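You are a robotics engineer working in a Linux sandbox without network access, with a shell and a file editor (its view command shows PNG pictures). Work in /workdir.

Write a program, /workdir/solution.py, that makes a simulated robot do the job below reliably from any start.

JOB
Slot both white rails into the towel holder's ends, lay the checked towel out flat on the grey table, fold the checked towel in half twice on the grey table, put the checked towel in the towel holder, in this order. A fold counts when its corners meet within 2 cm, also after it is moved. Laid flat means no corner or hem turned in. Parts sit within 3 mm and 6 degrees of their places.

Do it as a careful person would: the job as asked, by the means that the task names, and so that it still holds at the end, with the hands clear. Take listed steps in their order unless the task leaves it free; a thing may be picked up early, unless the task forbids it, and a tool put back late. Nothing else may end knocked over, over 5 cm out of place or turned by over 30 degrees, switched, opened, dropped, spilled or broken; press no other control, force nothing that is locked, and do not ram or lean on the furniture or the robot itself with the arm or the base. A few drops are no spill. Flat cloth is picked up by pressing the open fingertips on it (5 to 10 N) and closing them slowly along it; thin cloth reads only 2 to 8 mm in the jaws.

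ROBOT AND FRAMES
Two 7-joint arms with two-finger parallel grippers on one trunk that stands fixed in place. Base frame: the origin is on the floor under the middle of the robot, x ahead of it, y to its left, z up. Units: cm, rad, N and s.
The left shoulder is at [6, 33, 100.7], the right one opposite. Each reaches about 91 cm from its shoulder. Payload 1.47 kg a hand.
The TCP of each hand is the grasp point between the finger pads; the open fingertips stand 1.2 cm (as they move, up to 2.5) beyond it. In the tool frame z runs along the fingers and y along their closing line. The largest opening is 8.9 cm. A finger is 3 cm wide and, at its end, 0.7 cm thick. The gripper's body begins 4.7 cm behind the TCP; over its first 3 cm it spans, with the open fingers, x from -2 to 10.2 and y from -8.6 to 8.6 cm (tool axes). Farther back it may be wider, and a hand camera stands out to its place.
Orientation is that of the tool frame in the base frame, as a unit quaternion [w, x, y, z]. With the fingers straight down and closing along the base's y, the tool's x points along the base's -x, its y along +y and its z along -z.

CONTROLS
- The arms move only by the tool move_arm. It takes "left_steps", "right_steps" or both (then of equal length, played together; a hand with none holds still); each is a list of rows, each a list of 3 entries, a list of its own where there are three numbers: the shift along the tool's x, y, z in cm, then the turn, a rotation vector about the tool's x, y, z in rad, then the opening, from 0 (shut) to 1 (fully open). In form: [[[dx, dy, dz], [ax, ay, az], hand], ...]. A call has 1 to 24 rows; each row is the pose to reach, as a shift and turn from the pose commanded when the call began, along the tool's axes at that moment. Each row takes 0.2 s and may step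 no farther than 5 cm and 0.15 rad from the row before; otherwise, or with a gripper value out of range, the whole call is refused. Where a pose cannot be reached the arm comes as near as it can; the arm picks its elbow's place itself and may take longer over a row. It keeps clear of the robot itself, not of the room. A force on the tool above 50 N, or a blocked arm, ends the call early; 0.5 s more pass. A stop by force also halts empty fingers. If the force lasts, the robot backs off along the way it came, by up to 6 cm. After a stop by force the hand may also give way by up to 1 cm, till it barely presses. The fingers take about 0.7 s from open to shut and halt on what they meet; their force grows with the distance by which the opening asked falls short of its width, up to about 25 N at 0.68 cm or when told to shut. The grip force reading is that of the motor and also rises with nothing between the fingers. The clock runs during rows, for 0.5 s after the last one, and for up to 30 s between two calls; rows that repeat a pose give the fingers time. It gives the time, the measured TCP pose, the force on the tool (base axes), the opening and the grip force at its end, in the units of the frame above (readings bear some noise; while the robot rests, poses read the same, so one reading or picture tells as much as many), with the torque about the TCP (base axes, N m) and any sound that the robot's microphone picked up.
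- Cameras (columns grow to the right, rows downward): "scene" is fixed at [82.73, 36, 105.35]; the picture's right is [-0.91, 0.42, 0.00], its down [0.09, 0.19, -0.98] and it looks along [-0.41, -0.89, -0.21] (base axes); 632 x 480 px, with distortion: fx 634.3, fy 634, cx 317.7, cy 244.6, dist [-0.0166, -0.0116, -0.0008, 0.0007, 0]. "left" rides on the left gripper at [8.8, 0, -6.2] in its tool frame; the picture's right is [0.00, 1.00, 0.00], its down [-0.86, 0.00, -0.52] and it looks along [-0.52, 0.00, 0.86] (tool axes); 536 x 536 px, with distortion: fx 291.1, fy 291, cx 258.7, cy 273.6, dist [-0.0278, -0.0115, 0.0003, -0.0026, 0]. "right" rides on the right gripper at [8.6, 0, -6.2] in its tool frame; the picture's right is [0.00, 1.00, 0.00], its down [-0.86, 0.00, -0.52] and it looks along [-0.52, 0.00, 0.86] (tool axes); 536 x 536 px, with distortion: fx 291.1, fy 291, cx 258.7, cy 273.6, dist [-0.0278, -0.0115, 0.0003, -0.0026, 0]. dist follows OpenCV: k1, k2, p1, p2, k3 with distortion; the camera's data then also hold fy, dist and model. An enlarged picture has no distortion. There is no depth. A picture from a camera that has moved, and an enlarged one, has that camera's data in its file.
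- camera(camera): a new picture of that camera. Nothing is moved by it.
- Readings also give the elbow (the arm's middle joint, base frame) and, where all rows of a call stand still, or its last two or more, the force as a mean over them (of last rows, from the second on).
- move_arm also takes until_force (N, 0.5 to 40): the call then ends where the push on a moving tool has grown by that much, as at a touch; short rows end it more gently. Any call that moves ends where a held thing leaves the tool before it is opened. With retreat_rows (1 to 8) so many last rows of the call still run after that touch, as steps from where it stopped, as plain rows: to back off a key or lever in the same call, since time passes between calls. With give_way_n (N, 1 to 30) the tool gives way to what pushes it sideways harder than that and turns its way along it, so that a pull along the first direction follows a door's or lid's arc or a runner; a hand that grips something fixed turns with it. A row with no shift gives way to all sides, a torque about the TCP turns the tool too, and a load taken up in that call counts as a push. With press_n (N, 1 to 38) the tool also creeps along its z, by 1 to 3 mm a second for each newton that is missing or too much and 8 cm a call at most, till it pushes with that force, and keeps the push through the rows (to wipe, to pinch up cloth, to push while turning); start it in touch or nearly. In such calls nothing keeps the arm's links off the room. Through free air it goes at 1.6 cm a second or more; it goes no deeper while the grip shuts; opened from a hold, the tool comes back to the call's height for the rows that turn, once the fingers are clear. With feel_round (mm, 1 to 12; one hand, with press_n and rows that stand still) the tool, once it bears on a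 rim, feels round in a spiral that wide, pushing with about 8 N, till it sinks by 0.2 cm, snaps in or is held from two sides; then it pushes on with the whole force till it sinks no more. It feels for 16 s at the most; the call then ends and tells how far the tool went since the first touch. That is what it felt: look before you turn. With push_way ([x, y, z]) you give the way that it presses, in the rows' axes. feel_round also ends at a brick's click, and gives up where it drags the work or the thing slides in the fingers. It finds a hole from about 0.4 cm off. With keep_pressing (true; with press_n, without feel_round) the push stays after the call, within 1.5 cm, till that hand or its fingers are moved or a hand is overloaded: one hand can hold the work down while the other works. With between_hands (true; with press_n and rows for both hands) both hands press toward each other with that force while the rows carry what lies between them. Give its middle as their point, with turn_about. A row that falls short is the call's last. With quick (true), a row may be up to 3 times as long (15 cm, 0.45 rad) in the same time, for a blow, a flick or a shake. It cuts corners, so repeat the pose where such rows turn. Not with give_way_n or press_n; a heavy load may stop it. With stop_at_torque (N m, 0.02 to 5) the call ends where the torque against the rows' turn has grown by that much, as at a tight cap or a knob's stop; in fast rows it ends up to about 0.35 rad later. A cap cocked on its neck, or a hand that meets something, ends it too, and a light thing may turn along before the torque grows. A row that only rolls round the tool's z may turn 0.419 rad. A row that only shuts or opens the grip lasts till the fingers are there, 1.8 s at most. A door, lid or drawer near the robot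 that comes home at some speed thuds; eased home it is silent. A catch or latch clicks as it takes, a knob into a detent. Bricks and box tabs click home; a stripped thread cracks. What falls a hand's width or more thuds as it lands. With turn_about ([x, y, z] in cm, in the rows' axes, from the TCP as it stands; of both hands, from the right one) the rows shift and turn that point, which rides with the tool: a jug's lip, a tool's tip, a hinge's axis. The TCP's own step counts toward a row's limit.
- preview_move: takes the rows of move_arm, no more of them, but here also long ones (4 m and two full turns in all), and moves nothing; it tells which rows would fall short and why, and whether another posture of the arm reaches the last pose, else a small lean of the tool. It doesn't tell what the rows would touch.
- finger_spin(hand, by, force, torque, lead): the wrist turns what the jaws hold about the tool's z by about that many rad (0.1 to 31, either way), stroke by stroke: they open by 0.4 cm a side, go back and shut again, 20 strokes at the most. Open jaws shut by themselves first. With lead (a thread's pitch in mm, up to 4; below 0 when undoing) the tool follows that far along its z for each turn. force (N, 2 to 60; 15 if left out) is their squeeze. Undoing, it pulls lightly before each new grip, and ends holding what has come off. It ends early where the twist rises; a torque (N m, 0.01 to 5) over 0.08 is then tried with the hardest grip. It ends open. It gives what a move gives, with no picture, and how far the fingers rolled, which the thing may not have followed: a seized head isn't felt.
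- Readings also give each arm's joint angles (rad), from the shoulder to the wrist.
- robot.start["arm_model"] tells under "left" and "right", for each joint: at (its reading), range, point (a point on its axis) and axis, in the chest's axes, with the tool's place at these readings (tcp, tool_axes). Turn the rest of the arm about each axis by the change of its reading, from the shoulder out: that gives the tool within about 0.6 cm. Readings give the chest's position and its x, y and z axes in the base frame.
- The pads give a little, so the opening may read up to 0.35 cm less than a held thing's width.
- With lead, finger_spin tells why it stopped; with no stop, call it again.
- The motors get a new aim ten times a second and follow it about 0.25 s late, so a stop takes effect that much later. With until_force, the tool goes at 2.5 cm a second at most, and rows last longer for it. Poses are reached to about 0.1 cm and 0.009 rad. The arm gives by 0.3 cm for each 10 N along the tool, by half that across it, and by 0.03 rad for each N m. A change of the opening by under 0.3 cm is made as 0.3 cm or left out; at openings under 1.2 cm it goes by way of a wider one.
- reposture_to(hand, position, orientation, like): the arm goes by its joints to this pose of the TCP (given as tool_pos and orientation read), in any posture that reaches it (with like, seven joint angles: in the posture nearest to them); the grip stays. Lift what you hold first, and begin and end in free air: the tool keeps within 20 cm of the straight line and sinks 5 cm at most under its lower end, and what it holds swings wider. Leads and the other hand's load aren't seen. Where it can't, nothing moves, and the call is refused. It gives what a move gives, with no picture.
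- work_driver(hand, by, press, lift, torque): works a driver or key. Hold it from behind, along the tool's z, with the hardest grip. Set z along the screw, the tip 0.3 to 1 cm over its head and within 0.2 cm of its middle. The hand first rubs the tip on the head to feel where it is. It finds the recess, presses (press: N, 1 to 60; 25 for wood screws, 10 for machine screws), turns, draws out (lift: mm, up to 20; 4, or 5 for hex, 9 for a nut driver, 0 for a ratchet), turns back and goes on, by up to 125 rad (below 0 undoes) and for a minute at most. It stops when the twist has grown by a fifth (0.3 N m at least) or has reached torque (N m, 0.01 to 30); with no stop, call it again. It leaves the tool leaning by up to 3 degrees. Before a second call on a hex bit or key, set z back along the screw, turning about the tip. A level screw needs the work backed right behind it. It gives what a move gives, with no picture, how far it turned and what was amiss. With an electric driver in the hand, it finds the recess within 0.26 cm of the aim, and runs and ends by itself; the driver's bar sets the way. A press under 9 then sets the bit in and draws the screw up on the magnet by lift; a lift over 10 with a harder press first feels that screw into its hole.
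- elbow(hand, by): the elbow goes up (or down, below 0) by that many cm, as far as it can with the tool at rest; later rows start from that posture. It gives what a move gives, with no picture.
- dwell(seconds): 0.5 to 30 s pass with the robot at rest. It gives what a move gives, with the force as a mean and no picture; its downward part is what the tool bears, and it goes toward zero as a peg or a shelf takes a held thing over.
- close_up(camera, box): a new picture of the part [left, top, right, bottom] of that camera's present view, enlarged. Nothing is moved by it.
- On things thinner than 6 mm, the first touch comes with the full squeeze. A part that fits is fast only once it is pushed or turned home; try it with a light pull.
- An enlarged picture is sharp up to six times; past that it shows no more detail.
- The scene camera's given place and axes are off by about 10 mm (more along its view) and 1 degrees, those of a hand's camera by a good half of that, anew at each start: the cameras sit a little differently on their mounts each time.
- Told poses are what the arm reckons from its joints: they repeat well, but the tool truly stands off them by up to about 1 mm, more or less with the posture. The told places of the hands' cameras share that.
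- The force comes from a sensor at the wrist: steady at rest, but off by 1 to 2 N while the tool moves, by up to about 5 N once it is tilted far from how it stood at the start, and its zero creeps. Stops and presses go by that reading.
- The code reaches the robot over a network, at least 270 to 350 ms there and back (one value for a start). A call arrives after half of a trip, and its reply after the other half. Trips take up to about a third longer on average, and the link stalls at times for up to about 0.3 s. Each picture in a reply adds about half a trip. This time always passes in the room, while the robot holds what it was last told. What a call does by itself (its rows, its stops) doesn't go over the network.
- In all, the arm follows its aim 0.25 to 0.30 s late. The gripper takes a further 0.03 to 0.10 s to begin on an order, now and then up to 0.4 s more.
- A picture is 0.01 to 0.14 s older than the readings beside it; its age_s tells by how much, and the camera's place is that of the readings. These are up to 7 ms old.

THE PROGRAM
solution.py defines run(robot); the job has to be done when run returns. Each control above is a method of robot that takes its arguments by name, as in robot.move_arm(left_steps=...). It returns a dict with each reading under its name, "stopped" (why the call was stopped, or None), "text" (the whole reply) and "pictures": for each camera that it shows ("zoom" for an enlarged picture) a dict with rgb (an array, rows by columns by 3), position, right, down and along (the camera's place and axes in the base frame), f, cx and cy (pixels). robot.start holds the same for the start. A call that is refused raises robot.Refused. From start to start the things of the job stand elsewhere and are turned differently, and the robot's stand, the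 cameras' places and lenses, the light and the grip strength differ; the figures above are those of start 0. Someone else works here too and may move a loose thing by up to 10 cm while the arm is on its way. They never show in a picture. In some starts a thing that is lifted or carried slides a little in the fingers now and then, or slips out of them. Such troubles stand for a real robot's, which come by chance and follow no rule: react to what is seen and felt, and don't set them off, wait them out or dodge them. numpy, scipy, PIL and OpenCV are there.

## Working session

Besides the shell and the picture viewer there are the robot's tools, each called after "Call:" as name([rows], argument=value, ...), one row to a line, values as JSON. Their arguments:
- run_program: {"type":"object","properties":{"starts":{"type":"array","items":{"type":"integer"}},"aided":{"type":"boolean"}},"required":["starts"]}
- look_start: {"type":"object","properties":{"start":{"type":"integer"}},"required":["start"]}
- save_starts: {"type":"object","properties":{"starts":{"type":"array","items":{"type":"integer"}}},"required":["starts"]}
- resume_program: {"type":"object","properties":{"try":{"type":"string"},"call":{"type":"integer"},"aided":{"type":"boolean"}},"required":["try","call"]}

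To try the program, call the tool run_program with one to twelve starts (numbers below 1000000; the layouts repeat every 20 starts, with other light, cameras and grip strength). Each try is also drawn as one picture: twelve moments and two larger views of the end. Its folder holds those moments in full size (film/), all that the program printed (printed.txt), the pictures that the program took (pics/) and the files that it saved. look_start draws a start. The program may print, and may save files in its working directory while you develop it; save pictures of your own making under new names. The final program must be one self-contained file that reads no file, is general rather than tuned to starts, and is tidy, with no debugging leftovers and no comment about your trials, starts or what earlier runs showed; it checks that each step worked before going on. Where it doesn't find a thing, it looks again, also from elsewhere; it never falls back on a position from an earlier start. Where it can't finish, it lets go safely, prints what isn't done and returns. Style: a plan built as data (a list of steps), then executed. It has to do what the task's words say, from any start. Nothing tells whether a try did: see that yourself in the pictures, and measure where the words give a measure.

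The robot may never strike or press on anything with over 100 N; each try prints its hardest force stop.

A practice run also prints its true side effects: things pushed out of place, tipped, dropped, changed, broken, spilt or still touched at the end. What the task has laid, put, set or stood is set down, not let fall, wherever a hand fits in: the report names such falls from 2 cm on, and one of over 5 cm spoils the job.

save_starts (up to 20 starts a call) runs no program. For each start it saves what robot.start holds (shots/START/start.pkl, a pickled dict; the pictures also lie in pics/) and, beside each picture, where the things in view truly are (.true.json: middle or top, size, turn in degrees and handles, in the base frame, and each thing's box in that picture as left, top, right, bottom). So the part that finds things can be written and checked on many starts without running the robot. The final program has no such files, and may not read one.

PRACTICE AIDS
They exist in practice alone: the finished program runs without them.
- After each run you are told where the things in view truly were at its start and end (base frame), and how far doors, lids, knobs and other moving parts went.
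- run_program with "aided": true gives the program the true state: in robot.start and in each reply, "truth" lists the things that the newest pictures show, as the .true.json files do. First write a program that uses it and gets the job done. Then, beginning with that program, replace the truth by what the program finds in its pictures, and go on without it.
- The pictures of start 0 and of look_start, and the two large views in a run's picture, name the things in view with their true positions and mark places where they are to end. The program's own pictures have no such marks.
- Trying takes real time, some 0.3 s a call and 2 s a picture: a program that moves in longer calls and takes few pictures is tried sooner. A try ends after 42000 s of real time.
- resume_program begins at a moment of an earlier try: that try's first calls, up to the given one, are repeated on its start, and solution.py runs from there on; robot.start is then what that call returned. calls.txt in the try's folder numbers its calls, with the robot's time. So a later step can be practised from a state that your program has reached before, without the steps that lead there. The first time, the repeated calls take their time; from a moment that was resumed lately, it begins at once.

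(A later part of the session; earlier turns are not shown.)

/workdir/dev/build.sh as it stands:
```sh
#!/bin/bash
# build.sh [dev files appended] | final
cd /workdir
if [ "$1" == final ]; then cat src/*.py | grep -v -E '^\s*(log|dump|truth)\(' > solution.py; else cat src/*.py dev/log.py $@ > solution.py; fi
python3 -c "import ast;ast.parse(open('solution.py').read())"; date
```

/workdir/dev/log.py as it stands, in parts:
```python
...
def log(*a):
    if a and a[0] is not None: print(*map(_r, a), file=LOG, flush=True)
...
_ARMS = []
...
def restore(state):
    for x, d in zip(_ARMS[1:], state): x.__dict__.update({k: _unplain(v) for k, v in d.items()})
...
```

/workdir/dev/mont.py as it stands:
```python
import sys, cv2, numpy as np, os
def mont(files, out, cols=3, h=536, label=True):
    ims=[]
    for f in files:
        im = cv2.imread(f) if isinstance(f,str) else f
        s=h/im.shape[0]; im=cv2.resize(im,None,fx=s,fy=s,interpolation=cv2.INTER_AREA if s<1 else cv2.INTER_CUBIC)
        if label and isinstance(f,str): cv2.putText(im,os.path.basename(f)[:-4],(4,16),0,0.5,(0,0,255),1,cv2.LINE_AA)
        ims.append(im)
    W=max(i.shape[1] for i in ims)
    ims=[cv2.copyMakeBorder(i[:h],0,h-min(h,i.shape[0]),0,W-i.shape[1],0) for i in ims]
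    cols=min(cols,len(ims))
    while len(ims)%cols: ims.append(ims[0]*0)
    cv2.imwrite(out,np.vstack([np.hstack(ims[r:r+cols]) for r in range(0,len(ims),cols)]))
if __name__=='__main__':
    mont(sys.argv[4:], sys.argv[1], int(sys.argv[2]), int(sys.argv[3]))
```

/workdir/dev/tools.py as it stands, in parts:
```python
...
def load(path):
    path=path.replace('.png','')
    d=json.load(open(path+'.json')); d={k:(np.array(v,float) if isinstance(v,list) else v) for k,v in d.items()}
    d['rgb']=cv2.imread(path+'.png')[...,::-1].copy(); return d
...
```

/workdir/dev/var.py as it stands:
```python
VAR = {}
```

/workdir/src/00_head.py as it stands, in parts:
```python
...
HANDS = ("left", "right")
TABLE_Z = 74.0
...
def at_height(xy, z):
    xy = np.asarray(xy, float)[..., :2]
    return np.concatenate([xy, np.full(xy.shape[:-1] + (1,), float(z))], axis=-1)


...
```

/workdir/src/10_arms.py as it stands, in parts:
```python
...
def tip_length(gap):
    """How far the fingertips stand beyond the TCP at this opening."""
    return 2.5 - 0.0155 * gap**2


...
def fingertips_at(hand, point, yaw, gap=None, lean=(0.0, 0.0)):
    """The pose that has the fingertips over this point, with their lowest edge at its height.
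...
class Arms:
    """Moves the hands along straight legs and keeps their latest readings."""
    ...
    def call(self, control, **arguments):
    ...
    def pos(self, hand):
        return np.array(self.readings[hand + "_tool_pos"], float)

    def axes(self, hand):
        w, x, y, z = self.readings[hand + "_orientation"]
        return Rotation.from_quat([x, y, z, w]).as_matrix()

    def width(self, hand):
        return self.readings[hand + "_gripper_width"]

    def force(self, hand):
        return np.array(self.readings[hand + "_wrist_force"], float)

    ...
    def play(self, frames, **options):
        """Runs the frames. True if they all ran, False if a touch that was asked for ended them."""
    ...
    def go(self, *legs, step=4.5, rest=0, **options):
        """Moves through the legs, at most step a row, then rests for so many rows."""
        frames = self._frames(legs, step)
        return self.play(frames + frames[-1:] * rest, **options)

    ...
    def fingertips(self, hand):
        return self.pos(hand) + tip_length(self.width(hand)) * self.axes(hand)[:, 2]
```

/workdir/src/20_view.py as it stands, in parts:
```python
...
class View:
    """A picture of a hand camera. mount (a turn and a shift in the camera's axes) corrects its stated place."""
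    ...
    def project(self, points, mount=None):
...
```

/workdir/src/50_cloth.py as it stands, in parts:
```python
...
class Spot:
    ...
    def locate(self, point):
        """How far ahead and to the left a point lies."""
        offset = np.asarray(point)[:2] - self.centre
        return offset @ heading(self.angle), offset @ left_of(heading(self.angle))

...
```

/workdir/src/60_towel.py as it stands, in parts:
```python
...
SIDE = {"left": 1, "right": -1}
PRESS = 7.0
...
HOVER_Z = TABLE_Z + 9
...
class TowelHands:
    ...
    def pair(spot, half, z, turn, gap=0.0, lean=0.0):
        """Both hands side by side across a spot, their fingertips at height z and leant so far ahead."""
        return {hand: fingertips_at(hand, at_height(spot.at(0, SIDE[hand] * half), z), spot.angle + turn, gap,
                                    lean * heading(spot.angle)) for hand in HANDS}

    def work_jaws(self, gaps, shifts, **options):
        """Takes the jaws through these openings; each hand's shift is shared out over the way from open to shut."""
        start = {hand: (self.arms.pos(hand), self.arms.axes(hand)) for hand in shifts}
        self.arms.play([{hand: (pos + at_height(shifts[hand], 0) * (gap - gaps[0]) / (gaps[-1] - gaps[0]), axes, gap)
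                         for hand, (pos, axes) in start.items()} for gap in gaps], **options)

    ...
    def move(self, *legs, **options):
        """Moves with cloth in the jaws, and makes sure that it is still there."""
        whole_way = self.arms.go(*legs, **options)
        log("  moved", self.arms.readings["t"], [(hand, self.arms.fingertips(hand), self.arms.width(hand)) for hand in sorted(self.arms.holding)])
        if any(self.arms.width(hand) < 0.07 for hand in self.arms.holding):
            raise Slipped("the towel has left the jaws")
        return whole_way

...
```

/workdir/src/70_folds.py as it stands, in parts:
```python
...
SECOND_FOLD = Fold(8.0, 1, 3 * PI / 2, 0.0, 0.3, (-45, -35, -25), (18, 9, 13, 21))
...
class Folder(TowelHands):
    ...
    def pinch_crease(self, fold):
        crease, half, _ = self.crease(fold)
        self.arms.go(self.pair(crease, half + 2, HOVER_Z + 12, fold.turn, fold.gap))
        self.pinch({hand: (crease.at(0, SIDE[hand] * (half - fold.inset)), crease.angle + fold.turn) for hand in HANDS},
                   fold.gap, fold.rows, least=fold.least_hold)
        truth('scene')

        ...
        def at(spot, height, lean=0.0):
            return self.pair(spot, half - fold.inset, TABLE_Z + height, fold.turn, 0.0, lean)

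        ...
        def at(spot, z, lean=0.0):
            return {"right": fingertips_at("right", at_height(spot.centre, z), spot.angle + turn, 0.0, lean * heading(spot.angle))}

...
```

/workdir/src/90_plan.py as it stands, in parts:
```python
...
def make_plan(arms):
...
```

View /workdir/tmp/m.png

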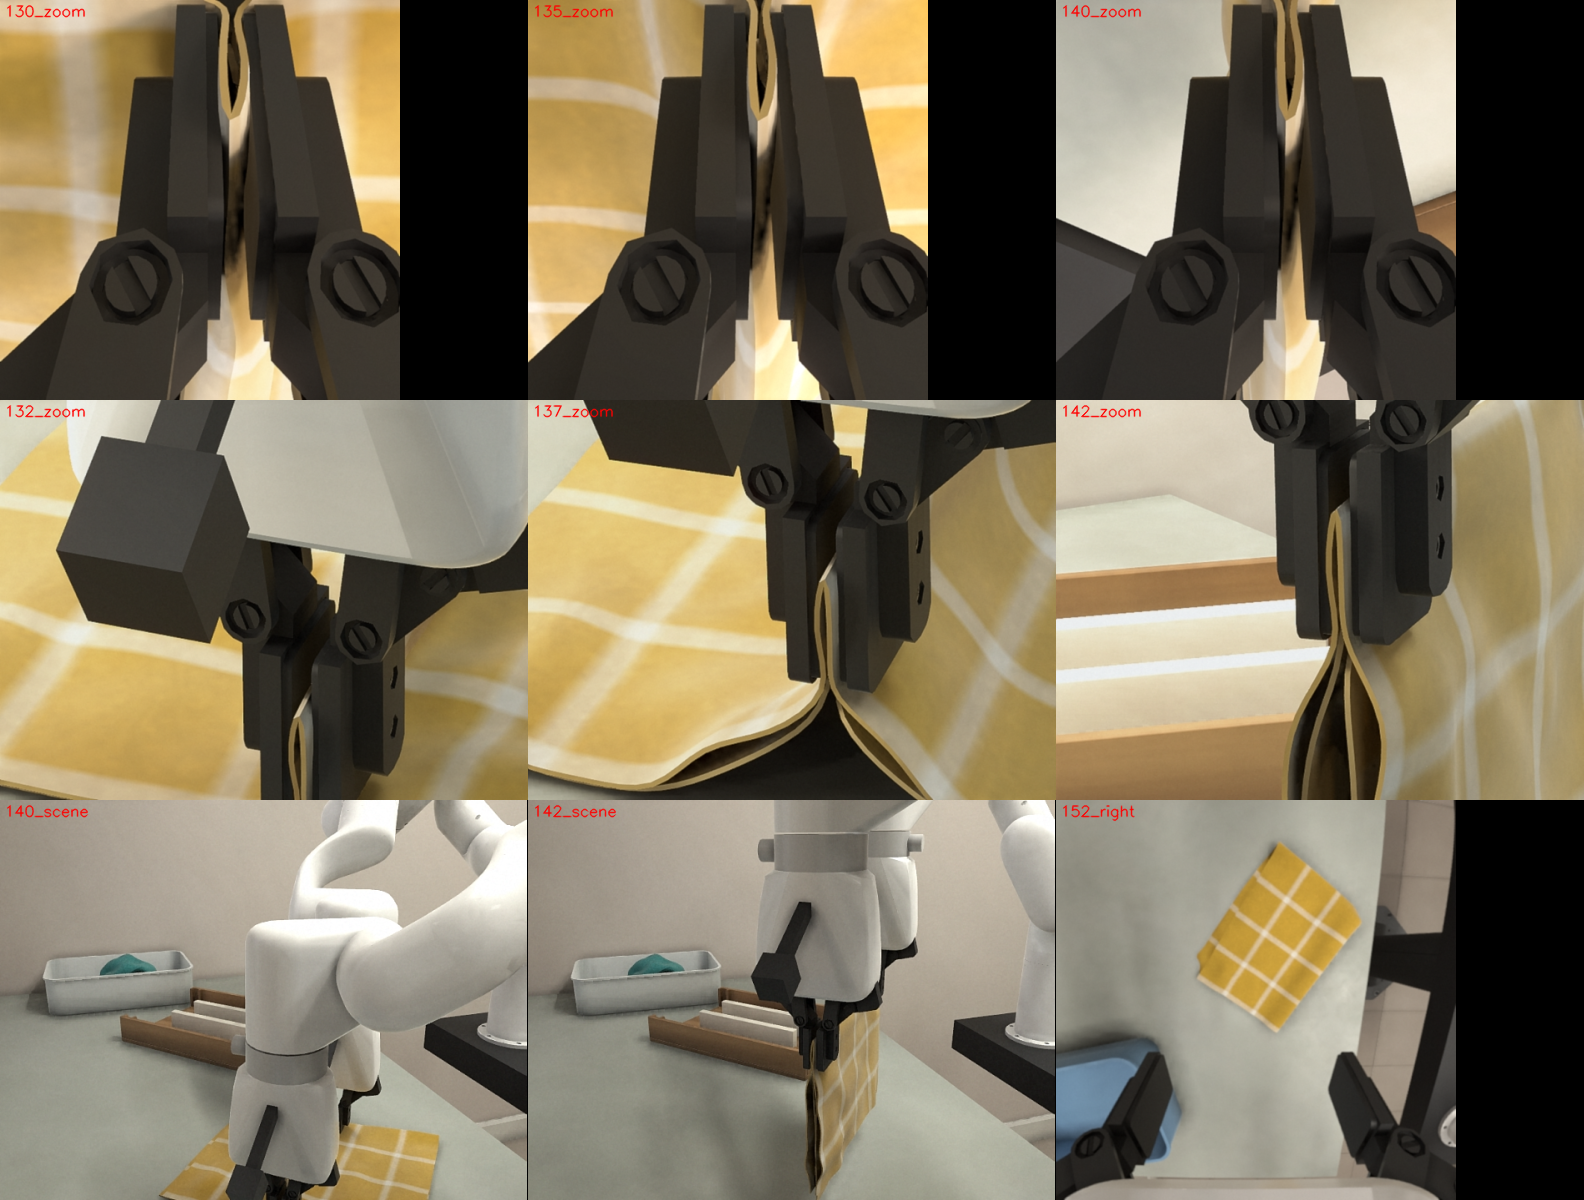

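```bash
cd /workdir && for s in 102 107 108 112 103; do echo $s; grep -n "STEP" runs/039_start$s/log.txt | tail -7 | tr '\n' ';'; echo; t=$(grep "STEP pinch its new" runs/039_start$s/log.txt | awk '{print $NF}'); grep -A1 " $t s" runs/039_start$s/calls.txt | tr '\n' ';';  t=$(grep "STEP pinch its middle" runs/039_start$s/log.txt | awk '{print $NF}'); grep -A1 " $t s" runs/039_start$s/calls.txt | tr '\n' ';'; echo; ls -la runs/039_start$s/state* | tail -1; done; head -3 runs/039_start107/calls.txt; nproc
```

```text
102
39:STEP lay the towel flat 156.0;84:STEP pinch its middle 326.2;87:STEP fold it in half 343.1;94:STEP see that the first fold meets 364.2;98:STEP pinch its new middle 375.6;101:STEP fold it in half again 395.3;108:STEP see that the second fold meets 413.3;
144 375.6 s move_arm;145 376.0 s camera;124 326.2 s move_arm;125 326.6 s camera;
-rw-r--r-- 1 agent agent 1399903 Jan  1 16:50 runs/039_start102/state_0413.3.pkl
107
39:STEP lay the towel flat 165.5;59:STEP pinch its middle 236.5;62:STEP fold it in half 255.7;69:STEP see that the first fold meets 277.4;73:STEP pinch its new middle 286.0;76:STEP fold it in half again 304.9;83:STEP see that the second fold meets 323.3;
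106 286.0 s move_arm;107 286.3 s camera;88 236.5 s move_arm;89 236.8 s camera;
-rw-r--r-- 1 agent agent 1399903 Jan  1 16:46 runs/039_start107/state_0323.3.pkl
108
62:STEP lay the towel flat 284.1;82:STEP pinch its middle 351.5;85:STEP fold it in half 370.6;92:STEP see that the first fold meets 391.7;96:STEP pinch its new middle 399.2;99:STEP fold it in half again 413.6;106:STEP see that the second fold meets 431.9;
141 399.2 s move_arm;142 399.5 s camera;123 351.5 s move_arm;124 351.8 s camera;
-rw-r--r-- 1 agent agent 1399903 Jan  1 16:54 runs/039_start108/state_0431.9.pkl
112
39:STEP lay the towel flat 181.8;59:STEP pinch its middle 243.0;62:STEP fold it in half 259.7;69:STEP see that the first fold meets 279.9;73:STEP pinch its new middle 287.8;76:STEP fold it in half again 305.9;83:STEP see that the second fold meets 322.8;
103 287.8 s move_arm;104 288.1 s camera;85 243.0 s move_arm;86 243.4 s camera;
-rw-r--r-- 1 agent agent 1399903 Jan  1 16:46 runs/039_start112/state_0322.8.pkl
103
39:STEP lay the towel flat 160.2;95:STEP pinch its middle 349.4;98:STEP fold it in half 365.6;105:STEP see that the first fold meets 389.2;109:STEP pinch its new middle 397.4;112:STEP fold it in half again 418.3;119:STEP see that the second fold meets 436.2;
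151 397.4 s move_arm;152 397.7 s camera;132 349.4 s move_arm;133 349.7 s camera;
-rw-r--r-- 1 agent agent 1399903 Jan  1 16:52 runs/039_start103/state_0436.2.pkl
1 5.6 s move_arm
2 9.1 s move_arm
3 9.5 s camera
2
```

```bash
cd /workdir && cat > dev/mkstate.py <<'EOF'
"""mkstate.py RUN:t ... -> dev/states.py (states of earlier tries, keyed by time, for resume_program)"""
import sys, pickle, zlib, base64, numpy as np
def slim(o):
    if isinstance(o, dict):
        if o.get('_class') == 'Chart': return {k: v for k, v in o.items() if k != 'points'}
        return {k: slim(v) for k, v in o.items()}
    if isinstance(o, list): return [slim(v) for v in o]
    if isinstance(o, np.ndarray) and o.size > 1000: return o.round(1).astype(np.float16)
    return o
out = {}
for a in sys.argv[1:]:
    run, t = a.split(':')
    out[float(t)] = (run, base64.b64encode(zlib.compress(pickle.dumps(slim(pickle.load(open(f'/workdir/runs/{run}/state_{float(t):06.1f}.pkl', 'rb')))), 9)).decode())
open('/workdir/dev/states.py', 'w').write('STATES = ' + repr(out) + '''
def resume(robot):
    import zlib, base64
    arms = Arms(robot); plan = make_plan(arms)
    run, blob = STATES[min(STATES, key=lambda t: abs(t - robot.start['t']))]
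    restore(pickle.loads(zlib.decompress(base64.b64decode(blob))))
    table = _ARMS[3].table
    if table is not None:
        c = table.chart; c.points = c.origin + c.cell * np.moveaxis(np.indices((c.size, c.size)), 0, -1)
        table._to_anything, table._to_tall = table._to_anything.astype(float), table._to_tall.astype(float)
    return (int(run.split('start')[1]), plan, *_ARMS)
def own():
    return np.array([t for t in _ARMS[0].call('camera', camera='scene')['truth'] if t['name'] == 'checked towel'][0]['own_corners'])
''')
EOF
python3 dev/mkstate.py 039_start102:375.6 039_start107:286.0 039_start108:399.2 039_start112:287.8 039_start103:397.4; ls -la dev/states.py
cat > dev/h1.py <<'EOF'
TOP = {107: (0, 1), 112: (0, 1), 102: (3, 2), 108: (3, 2), 103: (3, 2)}
def run(robot):
    global PRESS
    start, plan, arms, eye, work, sp, fo = resume(robot)
    V = dict(VAR); PRESS = V.pop('press', 7.0); slow = V.pop('slow', False)
    fold = replace(SECOND_FOLD, **V)
    crease, half, flap = fo.crease(fold)
    top = list(TOP[start]); low = [3 - k for k in top]
    def show(tag, hanging=False):
        C = own()
        out = arms.fingertips('left')[2] - C[:, 2] if hanging else np.array([abs(crease.locate(c)[0]) for c in C])
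        side = np.array([crease.locate(c)[1] for c in C])
        print(tag, 'top', out[top], 'low-top', out[low] - out[top], 'side', side[low] - side[top], 'jaws', arms.width('left'), arms.width('right'))
    print(start, VAR)
    show('flat')
    fo.pinch_crease(replace(fold, least_hold=0))
    show('pinched')
    arms.call('close_up', camera='left', box=[168, 330, 348, 510])
    half, drop = half - fold.inset, flap - fold.gap / 2
    if slow: fo.move(fo.pair(crease, half, TABLE_Z + 4, fold.turn), step=0.5)
    fo.move(fo.pair(crease, half, TABLE_Z + drop + 6, fold.turn), step=2.5, rest=2)
    show('hanging', True)
    arms.call('close_up', camera='left', box=[168, 330, 348, 510])
EOF
echo "VAR = dict(rows=1)" > dev/var.py; bash dev/build.sh dev/states.py dev/var.py dev/h1.py
```

```text
-rw-r--r-- 1 agent agent 195873 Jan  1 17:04 dev/states.py
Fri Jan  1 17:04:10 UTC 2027
```

Call:
resume_program(try="039_start107", call=106, aided=true)

```text
start 107: the program ran to its end; ended at 308 s after 11 calls; force stops 0; side effects: glass towel is still touched; picture: runs/040_start107/film.png
truly, at the start (base frame, cm): towel holder middle [59.2, -48.1, 76.5], turned -143.0 degrees; white rail middle [62.1, -45.9, 76.9], turned -53.0 degrees; white rail middle [56.3, -50.2, 76.9], turned -53.0 degrees; checked towel middle [61.0, -10.1, 76.3], its own corners [[51.2, -11.8, 74.1], [57.9, -19.6, 74.9], [74.2, -1.7, 74.1], [55.2, -13.6, 78.7]], 18% lying open; grey table top [73.5, -23.0, 74.0], turned 90.0 degrees; towel holder top [59.2, -48.1, 74.8], turned -143.0 degrees
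truly, at the end (base frame, cm): towel holder middle [58.4, -49.6, 76.5], turned -138.0 degrees; white rail middle [61.1, -47.2, 76.9], turned -48.0 degrees; white rail middle [55.7, -52.0, 76.9], turned -48.0 degrees; checked towel middle [58.7, -6.1, 86.4], its own corners [[66.2, 2.6, 78.8], [65.4, 3.3, 79.0], [65.5, 2.5, 78.6], [64.9, 1.8, 76.8]], 6% lying open; grey table top [73.5, -23.0, 74.0], turned 90.0 degrees; laundry tub middle [84.8, 24.3, 78.2], turned -78.0 degrees
107 {'rows': 1}
flat top [16.65 16.66] low-top [0.11 0.09] side [-0.29 -0.2 ] jaws 8.87 8.84
pinched top [13.73 12.8 ] low-top [0.6  0.15] side [-0.41 -0.13] jaws 0.44 0.31
hanging top [13.34 13.14] low-top [2.  0.4] side [-1.43 -0.59] jaws 0.44 0.31
```

Call:
resume_program(try="039_start112", call=103, aided=true)

```text
start 112: the program ran to its end; ended at 311 s after 11 calls; force stops 0; side effects: glass towel is still touched; picture: runs/041_start112/film.png
truly, at the start (base frame, cm): towel holder middle [48.4, -33.4, 76.5], turned 101.0 degrees; white rail middle [49.1, -36.9, 76.9], turned -169.0 degrees; white rail middle [47.8, -29.8, 76.9], turned -169.0 degrees; checked towel middle [56.0, -0.1, 76.3], its own corners [[46.2, -1.8, 74.1], [52.9, -9.6, 74.9], [69.2, 8.3, 74.1], [50.2, -3.6, 78.7]], 18% lying open; grey table top [68.5, -13.0, 74.0], turned 90.0 degrees; towel holder top [48.4, -33.4, 74.8], turned 101.0 degrees
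truly, at the end (base frame, cm): towel holder middle [48.4, -33.4, 76.5], turned 101.0 degrees; white rail middle [49.1, -36.9, 76.9], turned -169.0 degrees; white rail middle [47.8, -29.8, 76.9], turned -169.0 degrees; checked towel middle [52.8, 4.7, 86.7], its own corners [[61.2, 12.8, 79.1], [59.6, 12.6, 79.3], [59.2, 12.1, 77.4], [60.3, 13.2, 78.7]], 7% lying open; grey table top [68.5, -13.0, 74.0], turned 90.0 degrees; towel holder top [48.4, -33.4, 74.8], turned 101.0 degrees; laundry tub middle [67.7, 39.4, 78.2], turned -114.0 degrees
112 {'rows': 1}
flat top [17.09 16.39] low-top [-0.55  0.76] side [ 0.19 -0.5 ] jaws 8.87 8.87
pinched top [13.7  12.59] low-top [-0.27  0.74] side [ 0.17 -0.36] jaws 0.43 0.52
hanging top [13.34 13.14] low-top [0.3 1.8] side [-0.2 -0.7] jaws 0.43 0.49
```

```bash
cd /workdir && python3 dev/mont.py tmp/m.png 4 400 runs/040_start107/pics/*zoom.png runs/041_start112/pics/*zoom.png; echo "VAR = dict(rows=6, press=4.0)" > dev/var.py; bash dev/build.sh dev/states.py dev/var.py dev/h1.py
```

```text
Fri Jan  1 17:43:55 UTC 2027
```

View /workdir/tmp/m.png

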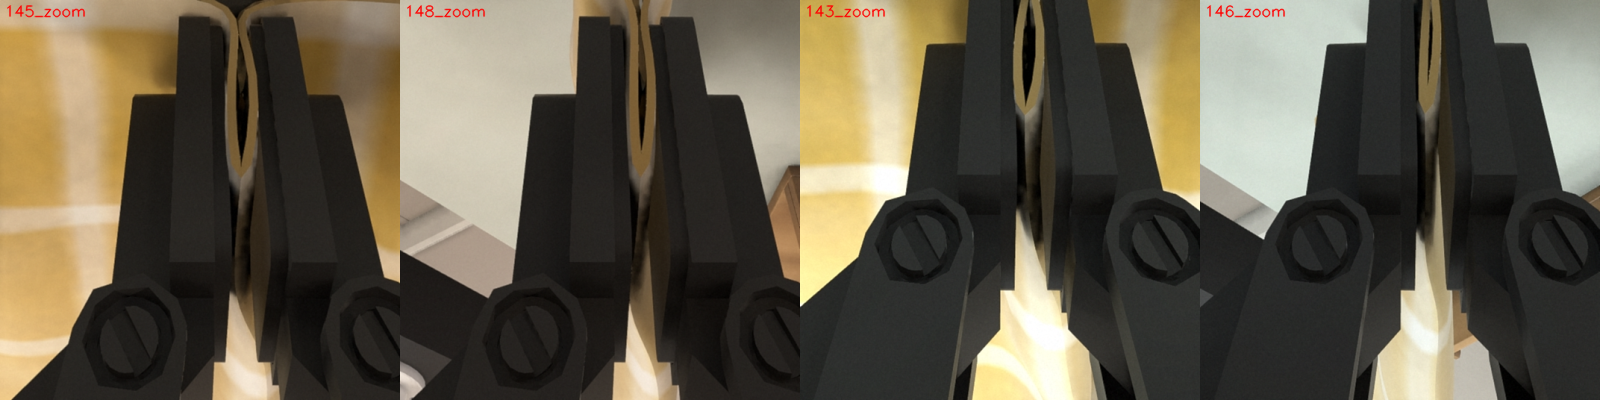

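Call:
resume_program(try="039_start107", call=106, aided=true)

```text
start 107: the program ran to its end; ended at 312 s after 11 calls; force stops 0; side effects: glass towel is still touched; picture: runs/042_start107/film.png
truly, at the start (base frame, cm): towel holder middle [59.2, -48.1, 76.5], turned -143.0 degrees; white rail middle [62.1, -45.9, 76.9], turned -53.0 degrees; white rail middle [56.3, -50.2, 76.9], turned -53.0 degrees; checked towel middle [61.0, -10.1, 76.3], its own corners [[51.2, -11.8, 74.1], [57.9, -19.6, 74.9], [74.2, -1.7, 74.1], [55.2, -13.6, 78.7]], 18% lying open; grey table top [73.5, -23.0, 74.0], turned 90.0 degrees; towel holder top [59.2, -48.1, 74.8], turned -143.0 degrees
truly, at the end (base frame, cm): towel holder middle [58.4, -49.6, 76.5], turned -138.0 degrees; white rail middle [61.1, -47.2, 76.9], turned -48.0 degrees; white rail middle [55.7, -52.0, 76.9], turned -48.0 degrees; checked towel middle [58.9, -6.1, 86.7], its own corners [[66.3, 2.5, 79.1], [65.6, 3.0, 79.1], [65.3, 2.2, 78.7], [65.3, 1.9, 77.0]], 7% lying open; grey table top [73.5, -23.0, 74.0], turned 90.0 degrees
107 {'rows': 6, 'press': 4.0}
flat top [16.65 16.66] low-top [0.11 0.09] side [-0.29 -0.2 ] jaws 8.87 8.84
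pinched top [13.77 12.95] low-top [0.55 0.09] side [-0.19 -0.2 ] jaws 0.48 0.31
hanging top [13.29 13.29] low-top [2.1 0.4] side [-1.1  -0.78] jaws 0.48 0.31
```

Call:
resume_program(try="039_start112", call=103, aided=true)

```text
start 112: the program ran to its end; ended at 313 s after 11 calls; force stops 0; side effects: glass towel is still touched; picture: runs/043_start112/film.png
truly, at the start (base frame, cm): towel holder middle [48.4, -33.4, 76.5], turned 101.0 degrees; white rail middle [49.1, -36.9, 76.9], turned -169.0 degrees; white rail middle [47.8, -29.8, 76.9], turned -169.0 degrees; checked towel middle [56.0, -0.1, 76.3], its own corners [[46.2, -1.8, 74.1], [52.9, -9.6, 74.9], [69.2, 8.3, 74.1], [50.2, -3.6, 78.7]], 18% lying open; grey table top [68.5, -13.0, 74.0], turned 90.0 degrees; towel holder top [48.4, -33.4, 74.8], turned 101.0 degrees
truly, at the end (base frame, cm): towel holder middle [48.4, -33.4, 76.5], turned 101.0 degrees; white rail middle [49.1, -36.9, 76.9], turned -169.0 degrees; white rail middle [47.8, -29.8, 76.9], turned -169.0 degrees; checked towel middle [53.0, 4.6, 86.5], its own corners [[61.3, 12.7, 79.2], [59.9, 13.6, 79.5], [59.1, 12.7, 77.4], [59.2, 12.3, 77.4]], 7% lying open; grey table top [68.5, -13.0, 74.0], turned 90.0 degrees; towel holder top [48.4, -33.4, 74.8], turned 101.0 degrees
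112 {'rows': 6, 'press': 4.0}
flat top [17.09 16.39] low-top [-0.55  0.76] side [ 0.19 -0.5 ] jaws 8.87 8.87
pinched top [13.42 12.89] low-top [-0.06  0.82] side [ 0.08 -0.42] jaws 0.43 0.43
hanging top [13.21 13.01] low-top [1.9 2.1] side [-1.65 -1.2 ] jaws 0.43 0.43
```

```bash
cd /workdir && cat > dev/h2.py <<'EOF'
def run(robot):
    start, plan, arms, eye, work, sp, fo = resume(robot)
    fold = SECOND_FOLD
    crease, half, flap = fo.crease(fold)
    arms.go(fo.pair(crease, half + 2, HOVER_Z + 12, fold.turn, fold.gap))
    places = {hand: (crease.at(0, SIDE[hand] * (half - fold.inset)), crease.angle + fold.turn) for hand in HANDS}
    over = lambda z: {hand: fingertips_at(hand, at_height(point, z), yaw, 8) for hand, (point, yaw) in places.items()}
    arms.go(over(HOVER_Z), rest=1)
    arms.go(over(TABLE_Z + 0.4), step=1.2)
    def shot(): arms.call('close_up', camera='left', box=[138, 270, 378, 510])
    for a, b in ((8, 6.5), (6.5, 5), (5, 3.5), (3.5, 2.4), (2.4, 1.4), (1.4, 0.0)):
        fo.work_jaws([a, a, (a + b) / 2, b, b], dict.fromkeys(HANDS, (0, 0)), press_n=7)
        print(arms.width('left'), arms.fingertips('left'), arms.force('left'))
        shot()
    arms.holding |= set(HANDS)
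    for z in (2, 5, 10, 18.5):
        fo.move(fo.pair(crease, half - fold.inset, TABLE_Z + z, fold.turn), step=1.5)
        pic = arms.call('camera', camera='scene')['pictures']['scene']
        u, v = View(pic, np.zeros(6)).project(arms.fingertips('left')[None])[0]
        v = min(v, 410)
        arms.call('close_up', camera='scene', box=[int(u - 60), int(v - 50), int(u + 60), int(v + 69)])
    print(own())
EOF
bash dev/build.sh dev/states.py dev/h2.py
```

```text
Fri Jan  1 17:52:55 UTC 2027
```

Call:
resume_program(try="039_start107", call=106, aided=true)

```text
start 107: the program ran to its end; ended at 326 s after 28 calls; force stops 0; side effects: glass towel is still touched; picture: runs/044_start107/film.png
truly, at the start (base frame, cm): towel holder middle [59.2, -48.1, 76.5], turned -143.0 degrees; white rail middle [62.1, -45.9, 76.9], turned -53.0 degrees; white rail middle [56.3, -50.2, 76.9], turned -53.0 degrees; checked towel middle [61.0, -10.1, 76.3], its own corners [[51.2, -11.8, 74.1], [57.9, -19.6, 74.9], [74.2, -1.7, 74.1], [55.2, -13.6, 78.7]], 18% lying open; grey table top [73.5, -23.0, 74.0], turned 90.0 degrees; towel holder top [59.2, -48.1, 74.8], turned -143.0 degrees
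truly, at the end (base frame, cm): towel holder middle [58.4, -49.6, 76.5], turned -138.0 degrees; white rail middle [61.1, -47.2, 76.9], turned -48.0 degrees; white rail middle [55.7, -52.0, 76.9], turned -48.0 degrees; checked towel middle [58.9, -6.0, 86.6], its own corners [[67.2, 2.2, 79.2], [65.9, 2.9, 79.3], [65.9, 2.1, 78.8], [66.1, 1.9, 77.1]], 7% lying open; grey table top [73.5, -23.0, 74.0], turned 90.0 degrees
6.49 [65.49  1.31 74.41] [-0.1  0.2  8.4]
5.07 [65.57  1.33 74.44] [0.2 0.8 7.8]
3.47 [65.52  1.34 74.44] [0.5 0.5 6.5]
2.41 [65.53  1.27 74.39] [-0.2  0.9  7.1]
1.6 [65.5   1.34 74.35] [-1.2  1.   7.6]
0.41 [65.45  1.31 74.28] [-0.4 -0.4  6.6]
[[66.9  2.4 79.2]
 [65.6  3.1 79.3]
 [65.6  2.3 78.8]
 [65.9  2.1 77.1]]
```

```bash
cd /workdir; python3 dev/mont.py tmp/m.png 4 420 runs/044_start107/pics/*zoom.png
```

```text
(no output)
```

View /workdir/tmp/m.png

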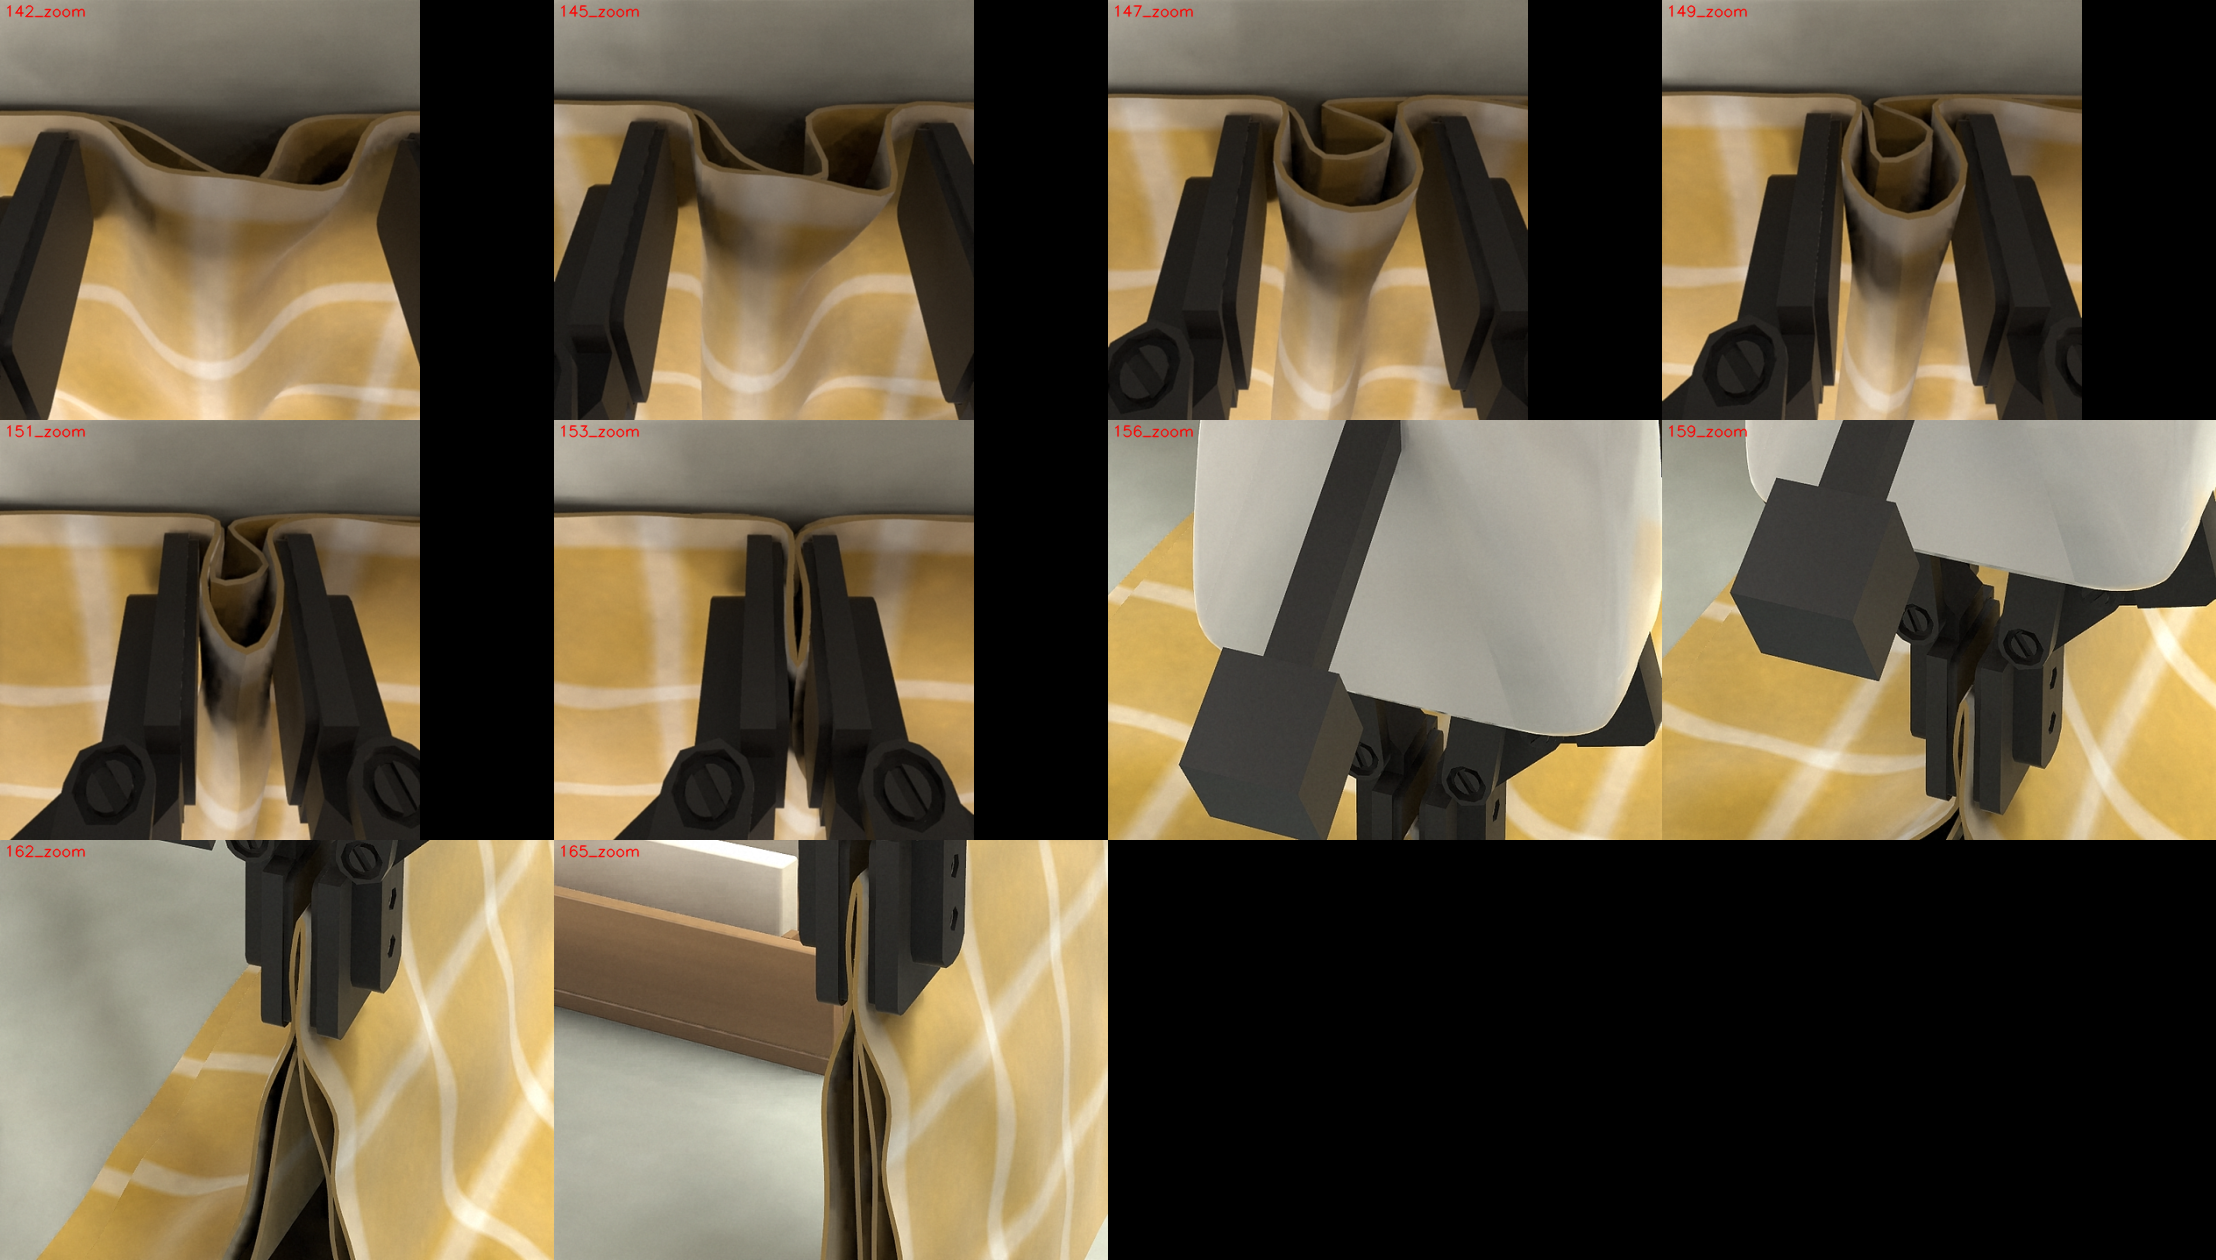

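```bash
cd /workdir
cat > dev/h3.py <<'EOF'
def run(robot):
    start, plan, arms, eye, work, sp, fo = resume(robot)
    fold = SECOND_FOLD
    crease, half, flap = fo.crease(fold)
    arms.go(fo.pair(crease, half + 2, HOVER_Z + 12, fold.turn, fold.gap))
    def jaws(gaps, press=7):
        st = {hand: (arms.pos(hand), arms.axes(hand)) for hand in HANDS}
        arms.play([{h: (p + [0, 0, tip_length(g) - tip_length(gaps[0])], a, g) for h, (p, a) in st.items()} for g in gaps], press_n=press)
    for w, off in TRIALS:
        places = {hand: (crease.at(off, SIDE[hand] * (half - fold.inset)), crease.angle + fold.turn) for hand in HANDS}
        over = lambda z: {hand: fingertips_at(hand, at_height(point, z), yaw, w) for hand, (point, yaw) in places.items()}
        arms.go(over(TABLE_Z + 2), over(TABLE_Z + 2), over(TABLE_Z + 2))
        arms.go(over(TABLE_Z + 0.4), step=1.2)
        jaws([w, w, *np.linspace(w, 2.2, 5), 2.2])
        arms.call('close_up', camera='left', box=[188, 280, 328, 420])
        jaws([*np.linspace(2.2, w, 7), w])
        arms.go(over(TABLE_Z + 2))
        C = own()
        log(w, off, np.array([crease.locate(c)[0] for c in C]))
EOF
echo "TRIALS = [(w, o) for w in (8.85, 7.2, 6.0, 4.8) for o in (0, 0.6, -0.6)]" > dev/var.py; bash dev/build.sh dev/states.py dev/var.py dev/h3.py
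```

```text
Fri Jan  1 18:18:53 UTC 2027
```

Call:
resume_program(try="039_start107", call=106, aided=true)

```text
start 107: the program ran to its end; ended at 430 s after 85 calls; force stops 0; side effects: none; picture: runs/045_start107/film.png
truly, at the start (base frame, cm): towel holder middle [59.2, -48.1, 76.5], turned -143.0 degrees; white rail middle [62.1, -45.9, 76.9], turned -53.0 degrees; white rail middle [56.3, -50.2, 76.9], turned -53.0 degrees; checked towel middle [61.0, -10.1, 76.3], its own corners [[51.2, -11.8, 74.1], [57.9, -19.6, 74.9], [74.2, -1.7, 74.1], [55.2, -13.6, 78.7]], 18% lying open; grey table top [73.5, -23.0, 74.0], turned 90.0 degrees; towel holder top [59.2, -48.1, 74.8], turned -143.0 degrees
truly, at the end (base frame, cm): towel holder middle [58.4, -49.6, 76.5], turned -138.0 degrees; white rail middle [61.1, -47.2, 76.9], turned -48.0 degrees; white rail middle [55.7, -52.0, 76.9], turned -48.0 degrees; checked towel middle [59.1, -5.8, 74.3], its own corners [[78.4, -7.8, 74.5], [54.4, 12.9, 74.2], [54.2, 12.9, 74.1], [78.4, -8.3, 74.1]], 48% lying open; grey table top [73.5, -23.0, 74.0], turned 90.0 degrees
```

```bash
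cd /workdir; d=$(ls -d runs/*/ | tail -1); cat $d/log.txt; python3 dev/mont.py tmp/m.png 6 260 $d/pics/*zoom.png
```

```text
8.85 0 [ 16.56 -16.4  -16.55  16.82]
8.85 0.6 [ 16.48 -16.42 -16.58  16.74]
8.85 -0.6 [ 16.33 -16.22 -16.37  16.65]
7.2 0 [ 16.46 -16.22 -16.31  16.71]
7.2 0.6 [ 16.46 -16.06 -16.22  16.71]
7.2 -0.6 [ 16.39 -15.91 -16.06  16.65]
6.0 0 [ 16.33 -15.97 -16.06  16.65]
6.0 0.6 [ 16.32 -15.9  -15.99  16.71]
6.0 -0.6 [ 16.19 -15.88 -16.11  16.59]
4.8 0 [ 16.25 -16.02 -16.18  16.57]
4.8 0.6 [ 16.24 -15.73 -15.88  16.57]
4.8 -0.6 [ 16.03 -15.65 -15.81  16.35]
```

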